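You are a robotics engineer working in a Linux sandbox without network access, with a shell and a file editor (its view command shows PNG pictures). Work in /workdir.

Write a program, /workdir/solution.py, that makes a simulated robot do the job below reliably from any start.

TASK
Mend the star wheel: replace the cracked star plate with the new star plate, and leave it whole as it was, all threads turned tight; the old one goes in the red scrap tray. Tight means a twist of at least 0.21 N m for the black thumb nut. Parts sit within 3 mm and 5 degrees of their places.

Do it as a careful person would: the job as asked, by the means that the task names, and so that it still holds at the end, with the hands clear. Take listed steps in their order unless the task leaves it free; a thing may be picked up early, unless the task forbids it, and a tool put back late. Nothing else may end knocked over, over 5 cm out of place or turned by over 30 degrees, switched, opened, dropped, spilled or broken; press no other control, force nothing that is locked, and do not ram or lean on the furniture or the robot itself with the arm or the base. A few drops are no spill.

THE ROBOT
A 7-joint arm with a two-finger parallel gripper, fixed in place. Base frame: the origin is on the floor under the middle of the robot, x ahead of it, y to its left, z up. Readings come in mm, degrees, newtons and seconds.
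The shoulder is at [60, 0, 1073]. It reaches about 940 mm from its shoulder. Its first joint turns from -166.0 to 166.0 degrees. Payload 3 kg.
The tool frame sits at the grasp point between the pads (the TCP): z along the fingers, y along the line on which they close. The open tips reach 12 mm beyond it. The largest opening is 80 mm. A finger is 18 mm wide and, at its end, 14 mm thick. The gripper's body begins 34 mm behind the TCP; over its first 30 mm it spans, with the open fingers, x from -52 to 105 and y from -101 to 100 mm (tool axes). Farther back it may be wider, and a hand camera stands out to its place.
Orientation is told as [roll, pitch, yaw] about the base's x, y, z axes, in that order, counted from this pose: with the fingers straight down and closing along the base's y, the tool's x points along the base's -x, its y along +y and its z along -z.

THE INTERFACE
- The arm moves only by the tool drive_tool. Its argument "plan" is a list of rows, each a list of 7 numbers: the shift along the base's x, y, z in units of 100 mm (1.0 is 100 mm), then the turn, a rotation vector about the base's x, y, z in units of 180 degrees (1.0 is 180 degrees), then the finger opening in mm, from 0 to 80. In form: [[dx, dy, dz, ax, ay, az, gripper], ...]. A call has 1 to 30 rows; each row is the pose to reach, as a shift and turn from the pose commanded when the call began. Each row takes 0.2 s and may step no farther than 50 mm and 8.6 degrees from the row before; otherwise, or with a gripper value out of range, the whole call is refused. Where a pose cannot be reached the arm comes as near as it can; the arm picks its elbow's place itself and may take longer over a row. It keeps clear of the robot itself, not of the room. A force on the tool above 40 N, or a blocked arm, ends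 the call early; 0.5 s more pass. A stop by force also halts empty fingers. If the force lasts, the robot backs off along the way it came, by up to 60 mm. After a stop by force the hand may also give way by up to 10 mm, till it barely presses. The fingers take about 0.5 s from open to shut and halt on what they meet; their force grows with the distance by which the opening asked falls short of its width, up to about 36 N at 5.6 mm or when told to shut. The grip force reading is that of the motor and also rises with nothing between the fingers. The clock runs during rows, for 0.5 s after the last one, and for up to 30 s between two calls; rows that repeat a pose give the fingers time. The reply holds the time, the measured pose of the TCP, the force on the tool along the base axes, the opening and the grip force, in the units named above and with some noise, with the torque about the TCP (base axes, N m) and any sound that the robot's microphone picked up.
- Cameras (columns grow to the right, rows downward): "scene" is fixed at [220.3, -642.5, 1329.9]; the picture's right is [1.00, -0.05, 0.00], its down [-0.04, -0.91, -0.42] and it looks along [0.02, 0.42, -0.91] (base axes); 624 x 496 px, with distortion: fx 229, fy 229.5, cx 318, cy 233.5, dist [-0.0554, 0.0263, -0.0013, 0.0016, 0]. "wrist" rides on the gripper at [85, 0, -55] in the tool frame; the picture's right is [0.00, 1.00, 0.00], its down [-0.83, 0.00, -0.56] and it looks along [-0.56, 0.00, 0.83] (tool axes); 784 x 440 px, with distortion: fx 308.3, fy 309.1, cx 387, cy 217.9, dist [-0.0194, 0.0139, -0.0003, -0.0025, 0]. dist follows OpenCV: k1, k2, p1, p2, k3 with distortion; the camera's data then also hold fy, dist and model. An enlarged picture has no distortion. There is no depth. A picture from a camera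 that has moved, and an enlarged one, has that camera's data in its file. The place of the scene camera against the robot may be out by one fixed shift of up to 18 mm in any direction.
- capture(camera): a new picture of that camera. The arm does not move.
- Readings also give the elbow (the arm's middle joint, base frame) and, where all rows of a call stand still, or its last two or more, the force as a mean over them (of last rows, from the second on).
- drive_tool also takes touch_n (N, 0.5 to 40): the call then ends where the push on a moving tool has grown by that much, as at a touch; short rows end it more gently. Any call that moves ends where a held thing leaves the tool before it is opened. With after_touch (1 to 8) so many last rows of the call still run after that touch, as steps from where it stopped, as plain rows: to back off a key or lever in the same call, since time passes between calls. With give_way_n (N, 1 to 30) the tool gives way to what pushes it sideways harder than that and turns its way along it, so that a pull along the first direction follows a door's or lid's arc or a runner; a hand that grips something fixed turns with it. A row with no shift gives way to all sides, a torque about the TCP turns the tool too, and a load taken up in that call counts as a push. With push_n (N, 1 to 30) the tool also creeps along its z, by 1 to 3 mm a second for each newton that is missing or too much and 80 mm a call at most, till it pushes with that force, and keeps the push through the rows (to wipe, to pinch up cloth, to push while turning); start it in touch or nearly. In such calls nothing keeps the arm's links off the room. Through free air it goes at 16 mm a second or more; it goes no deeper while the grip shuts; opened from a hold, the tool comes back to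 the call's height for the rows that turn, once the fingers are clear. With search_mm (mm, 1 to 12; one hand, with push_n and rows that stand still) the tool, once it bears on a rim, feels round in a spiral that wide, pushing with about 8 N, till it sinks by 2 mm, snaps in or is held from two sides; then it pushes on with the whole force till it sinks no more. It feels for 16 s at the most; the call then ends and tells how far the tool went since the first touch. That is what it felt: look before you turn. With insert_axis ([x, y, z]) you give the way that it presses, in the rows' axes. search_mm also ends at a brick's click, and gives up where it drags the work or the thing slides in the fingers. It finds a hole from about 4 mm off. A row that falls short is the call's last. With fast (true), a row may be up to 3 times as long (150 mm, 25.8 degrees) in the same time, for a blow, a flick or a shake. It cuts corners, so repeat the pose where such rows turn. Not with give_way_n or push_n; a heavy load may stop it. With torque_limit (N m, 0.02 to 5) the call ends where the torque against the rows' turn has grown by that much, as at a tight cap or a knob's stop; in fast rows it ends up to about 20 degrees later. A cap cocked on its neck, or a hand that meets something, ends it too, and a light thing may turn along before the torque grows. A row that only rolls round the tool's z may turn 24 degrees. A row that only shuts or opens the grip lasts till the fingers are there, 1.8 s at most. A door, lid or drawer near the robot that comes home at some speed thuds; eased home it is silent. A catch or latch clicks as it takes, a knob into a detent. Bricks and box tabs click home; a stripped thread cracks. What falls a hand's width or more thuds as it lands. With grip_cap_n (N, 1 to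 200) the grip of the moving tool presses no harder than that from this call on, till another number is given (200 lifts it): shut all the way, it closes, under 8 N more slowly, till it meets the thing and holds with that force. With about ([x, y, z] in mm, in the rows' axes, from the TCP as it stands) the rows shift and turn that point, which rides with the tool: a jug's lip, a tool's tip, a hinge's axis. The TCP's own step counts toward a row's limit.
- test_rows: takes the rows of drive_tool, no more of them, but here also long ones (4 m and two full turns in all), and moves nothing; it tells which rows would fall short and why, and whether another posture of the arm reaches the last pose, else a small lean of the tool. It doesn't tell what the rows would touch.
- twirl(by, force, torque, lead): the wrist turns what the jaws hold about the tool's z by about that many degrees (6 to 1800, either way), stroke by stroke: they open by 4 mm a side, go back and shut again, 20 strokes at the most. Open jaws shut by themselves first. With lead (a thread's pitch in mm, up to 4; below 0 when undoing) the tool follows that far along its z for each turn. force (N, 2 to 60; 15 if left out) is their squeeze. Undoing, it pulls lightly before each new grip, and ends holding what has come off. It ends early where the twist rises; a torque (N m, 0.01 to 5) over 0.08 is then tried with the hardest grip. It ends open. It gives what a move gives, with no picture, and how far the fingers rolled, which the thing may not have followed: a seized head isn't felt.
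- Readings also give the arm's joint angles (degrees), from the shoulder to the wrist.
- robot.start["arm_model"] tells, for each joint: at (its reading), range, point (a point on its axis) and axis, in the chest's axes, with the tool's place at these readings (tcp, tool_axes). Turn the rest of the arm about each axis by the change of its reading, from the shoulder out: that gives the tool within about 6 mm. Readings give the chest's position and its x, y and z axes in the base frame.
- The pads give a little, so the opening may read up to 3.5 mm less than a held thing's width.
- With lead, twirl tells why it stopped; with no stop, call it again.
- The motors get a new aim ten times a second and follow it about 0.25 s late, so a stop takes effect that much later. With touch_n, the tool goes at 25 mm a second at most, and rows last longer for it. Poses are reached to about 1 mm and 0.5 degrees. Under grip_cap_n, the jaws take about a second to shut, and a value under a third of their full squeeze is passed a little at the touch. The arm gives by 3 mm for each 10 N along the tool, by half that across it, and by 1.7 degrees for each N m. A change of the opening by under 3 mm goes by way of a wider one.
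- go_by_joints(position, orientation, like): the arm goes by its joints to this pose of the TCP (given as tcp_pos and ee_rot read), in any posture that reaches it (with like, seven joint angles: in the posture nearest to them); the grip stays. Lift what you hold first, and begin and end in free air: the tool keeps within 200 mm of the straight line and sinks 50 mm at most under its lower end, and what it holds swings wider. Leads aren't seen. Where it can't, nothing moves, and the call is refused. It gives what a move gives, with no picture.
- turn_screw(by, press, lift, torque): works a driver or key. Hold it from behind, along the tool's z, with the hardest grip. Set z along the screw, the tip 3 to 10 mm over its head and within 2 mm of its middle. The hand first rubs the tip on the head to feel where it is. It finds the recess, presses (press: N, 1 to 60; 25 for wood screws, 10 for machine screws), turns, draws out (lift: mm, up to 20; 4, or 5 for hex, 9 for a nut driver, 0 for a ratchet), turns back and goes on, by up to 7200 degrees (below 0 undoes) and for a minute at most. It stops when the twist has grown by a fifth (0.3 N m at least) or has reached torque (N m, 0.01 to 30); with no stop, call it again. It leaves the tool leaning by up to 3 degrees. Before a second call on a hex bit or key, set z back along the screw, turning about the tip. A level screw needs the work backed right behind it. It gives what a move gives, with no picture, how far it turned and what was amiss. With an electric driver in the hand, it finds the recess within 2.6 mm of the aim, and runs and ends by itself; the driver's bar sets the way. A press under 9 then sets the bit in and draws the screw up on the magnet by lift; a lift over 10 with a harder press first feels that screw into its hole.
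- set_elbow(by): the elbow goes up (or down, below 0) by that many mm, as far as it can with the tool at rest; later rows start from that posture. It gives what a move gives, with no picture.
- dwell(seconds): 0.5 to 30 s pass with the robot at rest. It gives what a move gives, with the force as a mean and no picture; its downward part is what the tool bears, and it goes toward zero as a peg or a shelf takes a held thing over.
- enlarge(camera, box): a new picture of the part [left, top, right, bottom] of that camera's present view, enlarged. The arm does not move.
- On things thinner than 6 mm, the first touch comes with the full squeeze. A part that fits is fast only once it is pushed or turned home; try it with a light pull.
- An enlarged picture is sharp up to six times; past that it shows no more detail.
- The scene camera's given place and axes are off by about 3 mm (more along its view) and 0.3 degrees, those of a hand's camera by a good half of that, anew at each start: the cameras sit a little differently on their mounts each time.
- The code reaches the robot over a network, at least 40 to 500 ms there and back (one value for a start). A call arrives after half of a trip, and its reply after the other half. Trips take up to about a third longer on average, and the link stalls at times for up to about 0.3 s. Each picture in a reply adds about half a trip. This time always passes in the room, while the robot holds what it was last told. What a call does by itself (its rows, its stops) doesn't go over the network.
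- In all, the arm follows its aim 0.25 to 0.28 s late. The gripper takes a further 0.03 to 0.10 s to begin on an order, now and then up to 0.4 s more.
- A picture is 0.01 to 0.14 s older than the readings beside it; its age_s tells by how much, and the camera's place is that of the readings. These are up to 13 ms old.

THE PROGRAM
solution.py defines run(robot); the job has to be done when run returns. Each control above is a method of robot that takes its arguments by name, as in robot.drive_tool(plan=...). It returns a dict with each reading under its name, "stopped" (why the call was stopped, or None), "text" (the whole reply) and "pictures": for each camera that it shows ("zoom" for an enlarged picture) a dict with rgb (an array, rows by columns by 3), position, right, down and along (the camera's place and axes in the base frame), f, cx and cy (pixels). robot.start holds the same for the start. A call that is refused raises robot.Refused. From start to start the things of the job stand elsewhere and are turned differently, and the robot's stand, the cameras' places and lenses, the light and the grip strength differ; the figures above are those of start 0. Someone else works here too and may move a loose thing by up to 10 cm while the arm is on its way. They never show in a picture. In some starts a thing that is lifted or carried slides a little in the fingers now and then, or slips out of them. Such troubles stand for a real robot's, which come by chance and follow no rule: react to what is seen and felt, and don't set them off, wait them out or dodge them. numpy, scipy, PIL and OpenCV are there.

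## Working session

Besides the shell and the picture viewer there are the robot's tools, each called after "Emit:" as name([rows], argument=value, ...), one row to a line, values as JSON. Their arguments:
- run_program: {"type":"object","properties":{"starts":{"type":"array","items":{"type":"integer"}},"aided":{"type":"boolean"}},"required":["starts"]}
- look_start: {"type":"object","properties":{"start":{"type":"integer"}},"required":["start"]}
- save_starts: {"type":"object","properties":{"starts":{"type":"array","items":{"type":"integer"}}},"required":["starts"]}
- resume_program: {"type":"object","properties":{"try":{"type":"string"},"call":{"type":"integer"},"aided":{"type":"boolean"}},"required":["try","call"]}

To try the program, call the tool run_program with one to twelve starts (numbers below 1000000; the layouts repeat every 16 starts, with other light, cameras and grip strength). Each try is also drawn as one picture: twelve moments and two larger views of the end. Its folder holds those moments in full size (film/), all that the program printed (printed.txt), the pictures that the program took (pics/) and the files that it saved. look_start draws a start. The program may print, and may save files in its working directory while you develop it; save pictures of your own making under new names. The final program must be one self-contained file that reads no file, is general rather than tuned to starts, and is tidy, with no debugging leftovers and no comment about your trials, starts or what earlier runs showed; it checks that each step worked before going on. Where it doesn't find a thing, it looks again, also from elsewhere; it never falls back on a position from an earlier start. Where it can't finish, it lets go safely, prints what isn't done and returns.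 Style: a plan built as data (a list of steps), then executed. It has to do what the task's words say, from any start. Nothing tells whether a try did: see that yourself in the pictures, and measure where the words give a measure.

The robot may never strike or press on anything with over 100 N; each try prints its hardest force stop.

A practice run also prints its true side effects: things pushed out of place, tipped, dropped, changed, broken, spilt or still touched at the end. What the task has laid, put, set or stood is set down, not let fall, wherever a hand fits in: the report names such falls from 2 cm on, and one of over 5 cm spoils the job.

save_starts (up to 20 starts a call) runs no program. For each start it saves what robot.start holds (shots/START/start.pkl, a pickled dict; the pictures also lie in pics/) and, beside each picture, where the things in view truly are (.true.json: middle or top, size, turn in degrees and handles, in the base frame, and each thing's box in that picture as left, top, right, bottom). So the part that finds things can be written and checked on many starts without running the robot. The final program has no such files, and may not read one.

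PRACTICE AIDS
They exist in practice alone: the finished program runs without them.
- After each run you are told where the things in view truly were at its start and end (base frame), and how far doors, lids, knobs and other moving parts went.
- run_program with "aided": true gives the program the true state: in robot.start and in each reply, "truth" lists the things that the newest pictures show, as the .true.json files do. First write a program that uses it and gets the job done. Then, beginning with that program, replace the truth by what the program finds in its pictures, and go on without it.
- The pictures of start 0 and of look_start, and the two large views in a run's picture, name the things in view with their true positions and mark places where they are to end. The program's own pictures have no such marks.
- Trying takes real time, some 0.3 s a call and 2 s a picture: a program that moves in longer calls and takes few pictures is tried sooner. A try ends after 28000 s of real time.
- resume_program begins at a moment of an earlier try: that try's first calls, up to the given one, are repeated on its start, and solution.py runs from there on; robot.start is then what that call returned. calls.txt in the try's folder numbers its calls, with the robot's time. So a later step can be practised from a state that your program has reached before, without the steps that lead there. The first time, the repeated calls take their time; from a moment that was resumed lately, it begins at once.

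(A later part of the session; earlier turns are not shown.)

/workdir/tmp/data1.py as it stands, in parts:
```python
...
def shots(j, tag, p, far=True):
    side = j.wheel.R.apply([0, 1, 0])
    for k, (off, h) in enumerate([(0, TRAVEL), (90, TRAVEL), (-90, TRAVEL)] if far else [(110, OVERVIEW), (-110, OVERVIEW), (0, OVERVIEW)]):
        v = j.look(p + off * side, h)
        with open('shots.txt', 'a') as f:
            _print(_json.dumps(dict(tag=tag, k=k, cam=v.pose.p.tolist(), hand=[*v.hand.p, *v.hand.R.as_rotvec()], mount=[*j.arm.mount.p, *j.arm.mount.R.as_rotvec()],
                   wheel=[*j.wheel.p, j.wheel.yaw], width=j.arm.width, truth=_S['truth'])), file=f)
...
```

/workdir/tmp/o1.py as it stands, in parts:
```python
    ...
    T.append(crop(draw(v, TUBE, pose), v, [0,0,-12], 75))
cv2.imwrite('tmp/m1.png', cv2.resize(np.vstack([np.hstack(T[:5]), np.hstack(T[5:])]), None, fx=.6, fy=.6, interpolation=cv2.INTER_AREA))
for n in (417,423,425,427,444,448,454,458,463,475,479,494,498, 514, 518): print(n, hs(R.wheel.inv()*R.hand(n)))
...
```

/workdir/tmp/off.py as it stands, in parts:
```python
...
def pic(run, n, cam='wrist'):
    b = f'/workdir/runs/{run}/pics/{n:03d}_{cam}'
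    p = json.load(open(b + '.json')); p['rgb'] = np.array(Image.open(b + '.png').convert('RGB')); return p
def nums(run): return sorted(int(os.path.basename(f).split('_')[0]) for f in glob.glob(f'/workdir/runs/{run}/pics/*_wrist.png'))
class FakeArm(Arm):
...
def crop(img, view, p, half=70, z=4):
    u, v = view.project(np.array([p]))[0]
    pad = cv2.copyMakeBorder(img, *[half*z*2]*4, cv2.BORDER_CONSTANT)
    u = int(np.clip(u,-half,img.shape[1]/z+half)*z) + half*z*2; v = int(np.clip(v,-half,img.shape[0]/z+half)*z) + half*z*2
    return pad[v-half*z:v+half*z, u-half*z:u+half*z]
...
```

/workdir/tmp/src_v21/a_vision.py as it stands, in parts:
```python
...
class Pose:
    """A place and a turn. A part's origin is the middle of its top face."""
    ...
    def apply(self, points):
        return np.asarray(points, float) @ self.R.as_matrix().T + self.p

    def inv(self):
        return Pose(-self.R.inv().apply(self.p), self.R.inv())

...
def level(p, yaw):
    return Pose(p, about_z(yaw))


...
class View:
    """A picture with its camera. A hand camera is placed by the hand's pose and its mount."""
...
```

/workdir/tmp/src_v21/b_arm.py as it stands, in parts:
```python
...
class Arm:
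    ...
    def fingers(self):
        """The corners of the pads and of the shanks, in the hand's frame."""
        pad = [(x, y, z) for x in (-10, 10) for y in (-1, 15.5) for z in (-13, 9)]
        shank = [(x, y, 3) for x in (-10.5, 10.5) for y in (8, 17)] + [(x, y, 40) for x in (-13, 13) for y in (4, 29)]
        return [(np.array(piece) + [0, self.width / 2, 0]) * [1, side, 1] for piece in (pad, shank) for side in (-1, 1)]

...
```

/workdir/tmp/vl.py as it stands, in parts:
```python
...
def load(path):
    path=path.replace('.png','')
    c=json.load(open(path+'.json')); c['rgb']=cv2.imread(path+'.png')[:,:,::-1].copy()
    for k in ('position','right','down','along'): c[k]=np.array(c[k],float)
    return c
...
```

```bash
cd /workdir; for s in 14 13 1 0 9 5 6 8; do echo = $s; grep -h -E "FALL" runs/023_start$s/log.txt | cut -c1-200; done; for s in 13 0 8; do grep -h PALM runs/023_start$s/log.txt | cut -c1-120; done; grep -h -E "force on the tool (above|exceed)|F \[-?[3-9][0-9]|, -?[3-9][0-9]\.[0-9]\] T" runs/023_start{13,9}/log.txt | cut -c1-260
```

```text
= 14
  [71 244s] FALL nut 1 (-160, -20, 24, 0) [([-160.0, -20.0, -88.0], 0, -94.0)]
  [111 451s] FALL nut 2 (-200, -130, 16, 55) [([-202.0, -294.0, -88.0], 180, 2.0)]
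  [151 664s] FALL nut 3 (-130, -230, 10, 55) [([-131.0, -466.0, -88.0], 180, 2.0)]
  [222 755s] FALL spacer 1 (-215, 20, 39, 10) [([-212.0, -19.0, -87.0], 90, 1.0)]
  [256 795s] FALL spacer 2 (-110, -40, 70, 0) [([-111.0, -40.0, -76.0], 0, -91.0)]
  [291 835s] FALL spacer 3 (-4, 17, 70, 0) [([43.0, 24.0, -41.0], 91, -47.0)]
= 13
  [71 254s] FALL nut 1 (-160, -20, 37, 55) [([-162.0, -275.0, -87.0], 0, 45.0)]
  [111 462s] FALL nut 2 (-200, -130, 41, 35) [([-165.0, -96.0, -87.0], 180, -66.0)]
  [154 671s] FALL nut 3 (-130, -230, -11, 0) [([-139.0, -228.0, -87.0], 180, -44.0)]
  [232 775s] FALL spacer 1 (-215, 20, 16, 10) [([-215.0, 6.0, -86.0], 90, 45.0)]
  [270 826s] FALL spacer 2 (-110, -40, 70, 10) [([-49.0, -117.0, -86.0], 90, -97.0)]
  [308 876s] FALL spacer 3 (-2, -11, 70, 10) [([26.0, -136.0, -86.0], 90, -122.0)]
= 1
  [68 252s] FALL nut 1 (-160, -20, 34, 35) [([-42.0, -141.0, -81.0], 90, -157.0)]
  [111 467s] FALL nut 2 (-200, -130, 17, 55) [([-201.0, -332.0, -87.0], 180, 45.0)]
  [155 679s] FALL nut 3 (-130, -230, 35, 0) [([-53.0, -234.0, -83.0], 180, -64.0)]
  [228 776s] FALL spacer 1 (-215, 20, 61, 0) [([-214.0, 21.0, -75.0], 0, -45.0)]
  [265 822s] FALL spacer 2 (-110, -40, 70, 0) [([-111.0, -42.0, -75.0], 0, -45.0)]
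  [302 869s] FALL spacer 3 (-33, -15, 70, 0) [([-34.0, -16.0, -29.0], 0, -45.0)]
= 0
  [70 235s] FALL nut 1 (-160, -20, 33, 0) [([-162.0, -20.0, -87.0], 0, -138.0)]
  [110 434s] FALL nut 2 (-200, -130, 36, 35) [([-217.0, -202.0, -87.0], 180, -71.0)]
  [153 642s] FALL nut 3 (-130, -230, 32, 55) [([-134.0, -412.0, -87.0], 180, -48.0)]
  [225 732s] FALL spacer 1 (-215, 20, 48, 10) [([-217.0, -20.0, -86.0], 90, -50.0)]
  [261 773s] FALL spacer 2 (-110, -40, 70, 0) [([-93.0, -58.0, -86.0], 90, 178.0)]
  [301 818s] FALL spacer 3 (9, 4, 70, 10) [([20.0, -40.0, -40.0], 90, -30.0)]
= 9
  [69 253s] FALL nut 1 (-160, -20, 41, 0) [([-158.0, -20.0, -88.0], 0, -47.0)]
  [113 467s] FALL nut 2 (-200, -130, 9, 35) [([-202.0, -129.0, -88.0], 0, 37.0)]
  [153 678s] FALL nut 3 (-130, -230, 54, 35) [([-1145.0, 1079.0, -822.0], 90, -68.0)]
= 5
  [73 253s] FALL nut 1 (-160, -20, -8, 0) [([-161.0, -20.0, -87.0], 0, -50.0)]
  [114 457s] FALL nut 2 (-200, -130, 8, 0) [([-200.0, -132.0, -87.0], 0, -47.0)]
  [154 663s] FALL nut 3 (-130, -230, 43, 35) [([-139.0, -296.0, -87.0], 180, 25.0)]
  [225 756s] FALL spacer 1 (-215, 20, 51, 0) [([-216.0, 48.0, -86.0], 90, -133.0)]
  [265 808s] FALL spacer 2 (-110, -40, 70, 10) [([-110.0, -78.0, -86.0], 90, 46.0)]
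  [299 850s] FALL spacer 3 (-15, -8, 70, 0) [([-134.0, -79.0, -86.0], 90, -134.0), ([-174.0, -110.0, -86.0], 90, -48.0)]
= 6
  [69 252s] FALL nut 1 (-160, -20, 24, 0) [([-159.0, -20.0, -88.0], 0, -50.0)]
  [113 464s] FALL nut 2 (-200, -130, -9, 0) [([-212.0, -7.0, -88.0], 180, 139.0)]
  [156 677s] FALL nut 3 (-130, -230, 31, 55) [([-157.0, -467.0, -82.0], 90, 132.0)]
  [228 780s] FALL spacer 1 (-215, 20, 63, 0) [([-214.0, 21.0, -76.0], 0, -45.0)]
  [268 836s] FALL spacer 2 (-110, -40, 70, 10) [([-138.0, -157.0, -76.0], 0, -61.0)]
  [302 881s] FALL spacer 3 (-38, -21, 70, 0) [([-37.0, -21.0, -30.0], 0, -45.0)]
= 8
  [69 235s] FALL nut 1 (-160, -20, 60, 35) [([-222.0, -167.0, -88.0], 180, 43.0)]
  [110 437s] FALL nut 2 (-200, -130, 8, 0) [([-199.0, -130.0, -88.0], 0, -46.0)]
  [150 640s] FALL nut 3 (-130, -230, 37, 55) [([-142.0, -392.0, -88.0], 180, 134.0)]
  [218 727s] FALL spacer 1 (-215, 20, 52, 10) [([-215.0, -8.0, -87.0], 90, 44.0)]
  [255 768s] FALL spacer 2 (-110, -40, 70, 0) [([-110.0, -40.0, -76.0], 0, -45.0)]
  [312 830s] FALL spacer 3 (-22, -5, 70, 0) [([-85.0, -151.0, -87.0], 90, 135.0), ([-19.0, -32.0, -30.0], 0, -44.0)]
  [325 898s] PALM 0 60 34.9 stopped in row 11: t [ 0. 60. -9.]
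  [331 910s] PALM 12 60 35.2 stopped in row 11: t [-12.  60.  -9.]
  [337 922s] PALM 18 60 35.5 stopped in row 11: t [-18.  60.  -9.]
  [346 938s] PALM 24 60 46.0  [-24.  60.  -9.]
  [353 952s] PALM 30 60 45.7  [-30.  60.  -9.]
  [362 968s] PALM 36 60 45.5  [-36.  60.  -9.]
  [372 989s] PALM -18 60 36.0 stopped in row 13: t [18. 60. -9.]
  [381 1004s] PALM -24 60 45.2  [24. 60. -9.]
  [389 1020s] PALM -30 60 46.3  [30. 60. -9.]
  [398 1036s] PALM -36 60 45.7  [36. 60. -9.]
  [405 1053s] PALM 18 0 36.2 stopped in row 12: t [-18.  -0.  -9.]
  [414 1069s] PALM 24 0 45.1  [-24.   0.  -9.]
  [422 1085s] PALM 30 0 46.3  [-30.   0.  -9.]
  [432 1102s] PALM 0 0 35.3 stopped in row 6: th [ 0.  0. -9.]
  [314 835s] PALM 0 60 35.3 stopped in row 12: t [ 0. 60. -9.]
  [320 846s] PALM 12 60 35.5 stopped in row 13: t [-12.  60.  -9.]
  [326 857s] PALM 18 60 35.8 stopped in row 13: t [-18.  60.  -9.]
  [332 869s] PALM 24 60 46.4  [-24.  60.  -9.]
  [338 882s] PALM 30 60 46.2  [-30.  60.  -9.]
  [346 896s] PALM 36 60 45.6  [-36.  60.  -9.]
  [353 913s] PALM -18 60 36.5 stopped in row 13: t [18. 60. -9.]
  [360 926s] PALM -24 60 45.9  [24. 60. -9.]
  [368 940s] PALM -30 60 46.5  [30. 60. -9.]
  [377 955s] PALM -36 60 46.6  [36. 60. -9.]
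  [385 972s] PALM 18 0 36.0 stopped in row 12: t [-18.  -0.  -9.]
  [394 987s] PALM 24 0 46.1  [-24.   0.  -9.]
  [403 1001s] PALM 30 0 46.0  [-30.  -0.  -9.]
  [410 1016s] PALM 0 0 35.0 stopped in row 6: th [ 0.  0. -9.]
  [326 849s] PALM 0 60 36.2 stopped in row 12: t [-0. 60. -9.]
  [333 861s] PALM 12 60 36.9 stopped in row 13: t [-12.  60.  -9.]
  [342 875s] PALM 18 60 36.7 stopped in row 13: t [-18.  60.  -9.]
  [351 890s] PALM 24 60 45.9  [-24.  60.  -9.]
  [357 902s] PALM 30 60 46.5  [-30.  60.  -9.]
  [366 918s] PALM 36 60 46.7  [-36.  60.  -9.]
  [376 937s] PALM -18 60 36.9 stopped in row 12: t [18. 60. -9.]
  [385 952s] PALM -24 60 46.5  [24. 60. -9.]
  [391 964s] PALM -30 60 46.8  [30. 60. -9.]
  [399 979s] PALM -36 60 45.8  [36. 60. -9.]
  [409 998s] PALM 18 0 37.1 stopped in row 12: t [-18.   0.  -9.]
  [415 1010s] PALM 24 0 45.8  [-24.  -0.  -9.]
  [421 1023s] PALM 30 0 45.5  [-30.  -0.  -9.]
  [431 1042s] PALM 0 0 36.2 stopped in row 7: th [ 0.  0. -9.]
```

```bash
cd /workdir && for s in 13 9; do grep -h -n -i -E "stopped" runs/023_start$s/log.txt | grep -v -E "TOUCH|PALM|twirl" | cut -c1-280; done; grep -h twirl runs/023_start13/log.txt | cut -c1-250 | head; cat > tmp/dat.py <<'EOF'
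exec(open('/workdir/tmp/off.py').read())
def P6(v): return Pose(v[:3], Rot.from_rotvec(v[3:]))
def load_shots(pattern='023_*'):
    out = []
    for d in sorted(glob.glob('/workdir/runs/' + pattern)):
        run = os.path.basename(d); ns = nums(run)
        pos = np.array([json.load(open(f'{d}/pics/{n:03d}_wrist.json'))['position'] for n in ns]); last = -1
        for line in open(d + '/shots.txt'):
            s = json.loads(line); dist = np.linalg.norm(pos - s['cam'], axis=1); dist[:last + 1] = 1e9
            ok = np.flatnonzero(dist < 4.5)
            i = ok[0] if len(ok) else dist.argmin()
            if s['k'] == 0 and 'over' in s['tag']: i = ok[0]
            last = i
            s.update(run=run, n=ns[i], wheel=level(s['wheel'][:3], s['wheel'][3])); out.append(s)
    return out
def view_of(s):
    h = P6(s['hand']); return View(pic(s['run'], s['n']), h, P6(s['mount']), [h.apply(c) for c in FakeArm(s['width']).fingers()])
EOF
cat > tmp/o2.py <<'EOF'
exec(open('/workdir/tmp/dat.py').read())
S = load_shots(); T = {'nut': [], 'spa': []}
for s in S:
    if 'over' in s['tag'] or s['k'] != 1: continue
    v = view_of(s); key = s['tag'].split()[0]
    ts = [t for t in s['truth'] if key in t['name']]
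    if not ts: continue
    aim = P6(s['hand']).apply([-85 + 0, -90, 0])
    t = min(ts, key=lambda t: abs(s['wheel'].inv().apply(t['centre'])[1] - s['wheel'].inv().apply(aim)[1]) + 0.3*abs(s['wheel'].inv().apply(t['centre'])[0] - s['wheel'].inv().apply(aim)[0] - 100))
    img = cv2.resize(pic(s['run'], s['n'])['rgb'][..., ::-1], None, fx=3, fy=3, interpolation=cv2.INTER_CUBIC)
    c = crop(img, v, t['centre'], 40, 3).copy(); cv2.putText(c, f"{s['run'][9:]} {s['n']} t{t['tilt']}", (3, 14), 0, .5, (0,255,255)); T[key[:3]].append(c)
L = T['nut'] + T['spa']
while len(L) % 8: L.append(np.zeros_like(L[0]))
cv2.imwrite('tmp/m1.png', np.vstack([np.hstack(L[i:i+8]) for i in range(0, len(L), 8)]))
EOF
python3 tmp/o2.py
```

```text
52:  [193 720s] drive_tool at [-220.4  146.4  -83. ] r[0.  0.  0.2] F [-0.4, -1.1, 0.3] T [-0.13, 0.03, -0.04] w 44.0  stopped in row 7: the force on the tool passed its limit at 40 N (the readings are from after the stop) 
50:  [168 716s] drive_tool at [41.5 -2.3 12.7] r[ 0.2 -0.1  0.1] F [-0.6, 0.0, 3.6] T [-0.04, 0.0, -0.02] w 44.3  stopped in row 6: the force on the tool passed its limit at 45 N (the readings are from after the stop) 
  [50 132s] twirl at [36.9 -0.2 17.8] r[  -0.3    0.  -129.9] F [0.9, 0.9, -0.1] T [0.01, -0.01, 0.01] w 42.4 -950.0  
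  [51 206s] twirl at [37.  -0.  21.5] r[   0.    -1.  -129.9] F [0.7, -0.6, 0.7] T [0.0, 0.02, 0.01] w 42.4 -900.0  
  [52 224s] twirl at [36.4 -1.  27. ] r[   0.2   -1.  -130. ] F [0.1, 0.4, 0.4] T [0.01, -0.04, 0.03] w 27.1 -180.0 it has come off its thread and is still held 
  [90 343s] twirl at [-18.7  31.8  17.9] r[   0.1   -1.3 -120. ] F [0.1, -0.2, -0.9] T [-0.02, -0.02, -0.01] w 42.3 -960.0  
  [91 414s] twirl at [-18.4  32.2  21.8] r[   0.6   -0.5 -118.8] F [0.1, 0.2, 0.3] T [0.0, -0.02, 0.03] w 42.3 -900.0  
  [92 432s] twirl at [-18.   32.1  26.9] r[   0.3   -0.4 -128.9] F [0.1, -0.1, 0.5] T [-0.01, 0.03, -0.01] w 27.5 -170.0 it has come off its thread and is still held 
  [132 550s] twirl at [-18.9 -31.5  18.6] r[   0.3   -0.3 -129.7] F [-0.3, 1.0, 0.0] T [-0.03, 0.01, 0.01] w 42.5 -950.0  
  [133 623s] twirl at [-19.3 -32.4  22.2] r[   0.2    0.2 -129.5] F [-1.0, 0.4, -0.1] T [0.0, -0.01, 0.01] w 42.5 -900.0  
  [134 640s] twirl at [-18.6 -31.   27.1] r[   0.2    0.1 -129.6] F [-0.7, -0.4, 0.2] T [0.04, 0.01, 0.01] w 27.2 -180.0 it has come off its thread and is still held Traceback (most recent call last):
  File "/workdir/tmp/o2.py", line 2, in <module>
    S = load_shots(); T = {'nut': [], 'spa': []}
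  File "<string>", line 12, in load_shots
IndexError: index 0 is out of bounds for axis 0 with size 0
```

View /workdir/tmp/m1.png

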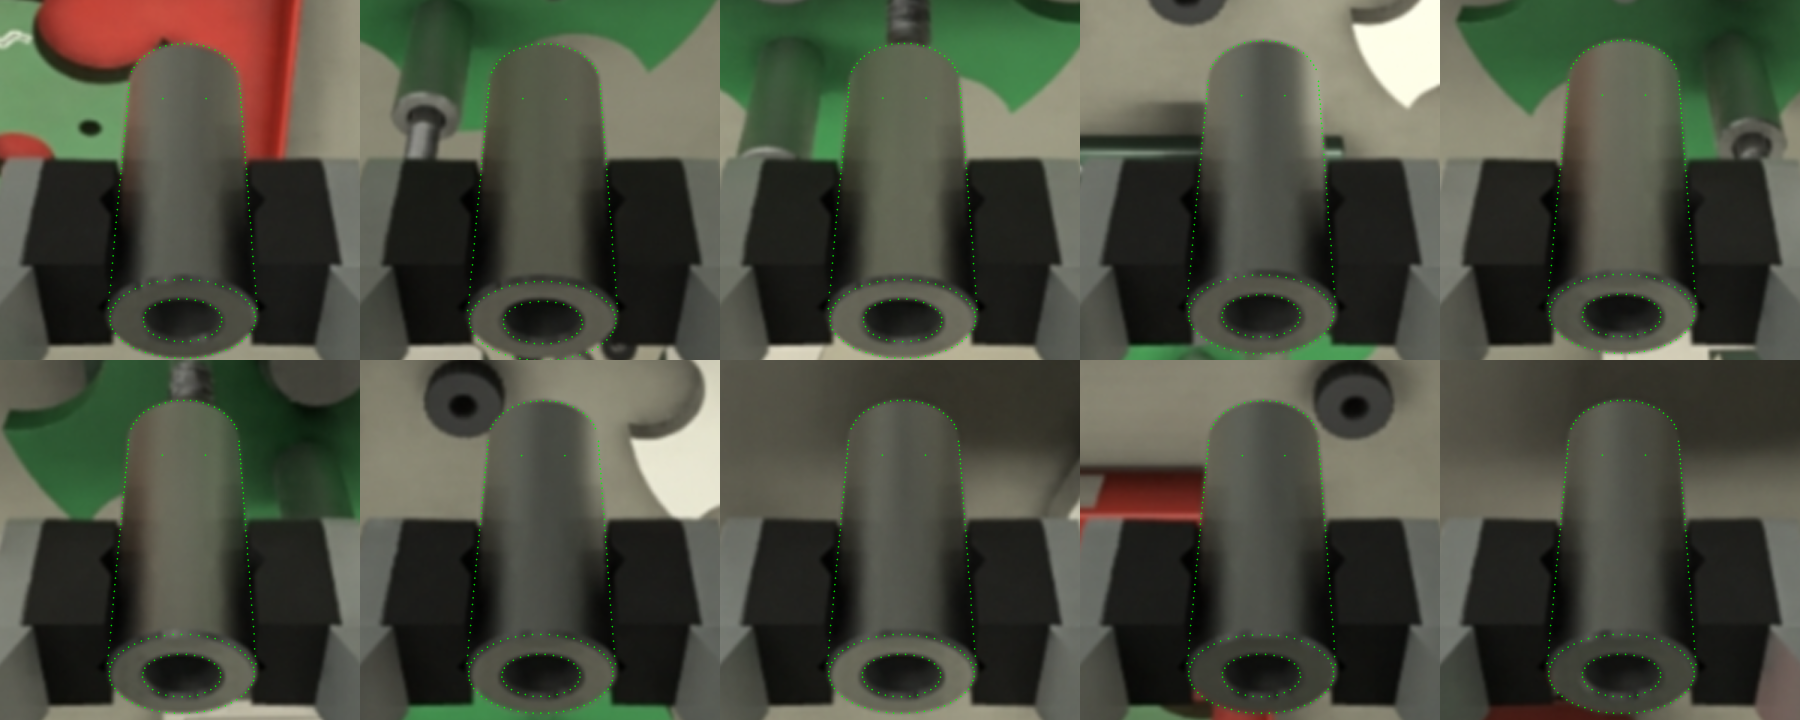

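```bash
cd /workdir && sed -i "s/np.linalg.norm(pos - s\['cam'\], axis=1)/np.linalg.norm(pos - P6(s['hand']).apply([-85, 0, 55]), axis=1)/; s/dist < 4.5/dist < 6/; s/if s\['k'\] == 0 and 'over' in s\['tag'\]: i = ok\[0\]/pass/" tmp/dat.py && python3 tmp/o2.py; sed -n 42,58p runs/023_start13/log.txt | cut -c1-230
```

```text
  [154 671s] FALL nut 3 (-130, -230, -11, 0) [([-139.0, -228.0, -87.0], 180, -44.0)]
  [163 682s] done; cpu 1.1 new[15, 270, -67] spacer[-19, 32, -9] spacer[-19, -32, -9] white[0, 0, 1] nut[-162, -275, -79] nut[-165, -96, -79]tilt180 nut[-139, -228, -79]tilt180 cracked[0, 0, -49] tray[-6, -270, -67]
== lay_aside white plate
  [167 687s] berth white plate [-152.  147.  -96.]
  [170 691s] confirm white plate OK 0.91 [-0.1  0.1  0.1] r[0.1 0.  0. ] off [-0.1  0.   0.1] | true white[0, 0, 1]
  [174 695s] confirm white plate OK 0.95 [0.  0.1 0.4] r[-0.   0.1 -0.1] off [0.  0.1 0.3] | true white[0, 0, 1]
  [180 703s] hold white plate w 44.1 [67.5 -0.2 -2.4] r[ 0.1 -0.2 -0.4]
  [183 707s] regard [68.7  0.2 -2.3] r[ 0.   0.1 -0. ] share 0.97/0.97 was [67.5 -0.2 -2.4] r[ 0.1 -0.2 -0.4] w 44.1
  [185 709s] regard [68.7  0.2 -2.3] r[ 0.1  0.1 -0.1] share 0.96/0.96 was [68.7  0.2 -2.3] r[ 0.   0.1 -0. ] w 44.1
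  [188 713s] regard [68.7  0.2 -2.3] r[ 0.   0.1 -0.1] share 0.97/0.97 was [68.7  0.2 -2.3] r[ 0.1  0.1 -0.1] w 44.0
  [193 720s] drive_tool at [-220.4  146.4  -83. ] r[0.  0.  0.2] F [-0.4, -1.1, 0.3] T [-0.13, 0.03, -0.04] w 44.0  stopped in row 7: the force on the tool passed its limit at 40 N (the readings are from after the stop) 
  [193 720s] down: dz 0.9 part at [-151.7  146.8  -85.2] r[0.  0.1 0.1]
  [199 728s] confirm white plate OK 0.96 [-153.2  143.8  -86. ] r[0.  0.1 2.7] off [ 1.1 -3.2 -0. ] | true white[-153, 144, -85]
  [199 728s] done; cpu 0.7 new[15, 270, -67] spacer[-19, -32, -9] white[-153, 144, -85] nut[-162, -275, -79] nut[-165, -96, -79]tilt180 nut[-139, -228, -79]tilt180 cracked[0, 0, -49]
== fall spacer 1
  [202 733s] confirm spacer 1 OK 0.79 [ 37.1   0.1 -10. ] r[0. 0. 0.] off [-0.   0.1  0. ] | true spacer[37, 0, -9] spacer[-19, 32, -9] spacer[-19, -32, -9]
  [206 737s] confirm spacer 1 OK 0.85 [ 36.9   0.1 -10. ] r[0. 0. 0.] off [-0.1 -0.1  0. ] | true spacer[37, 0, -9] spacer[-19, 32, -9] spacer[-19, -32, -9]
```

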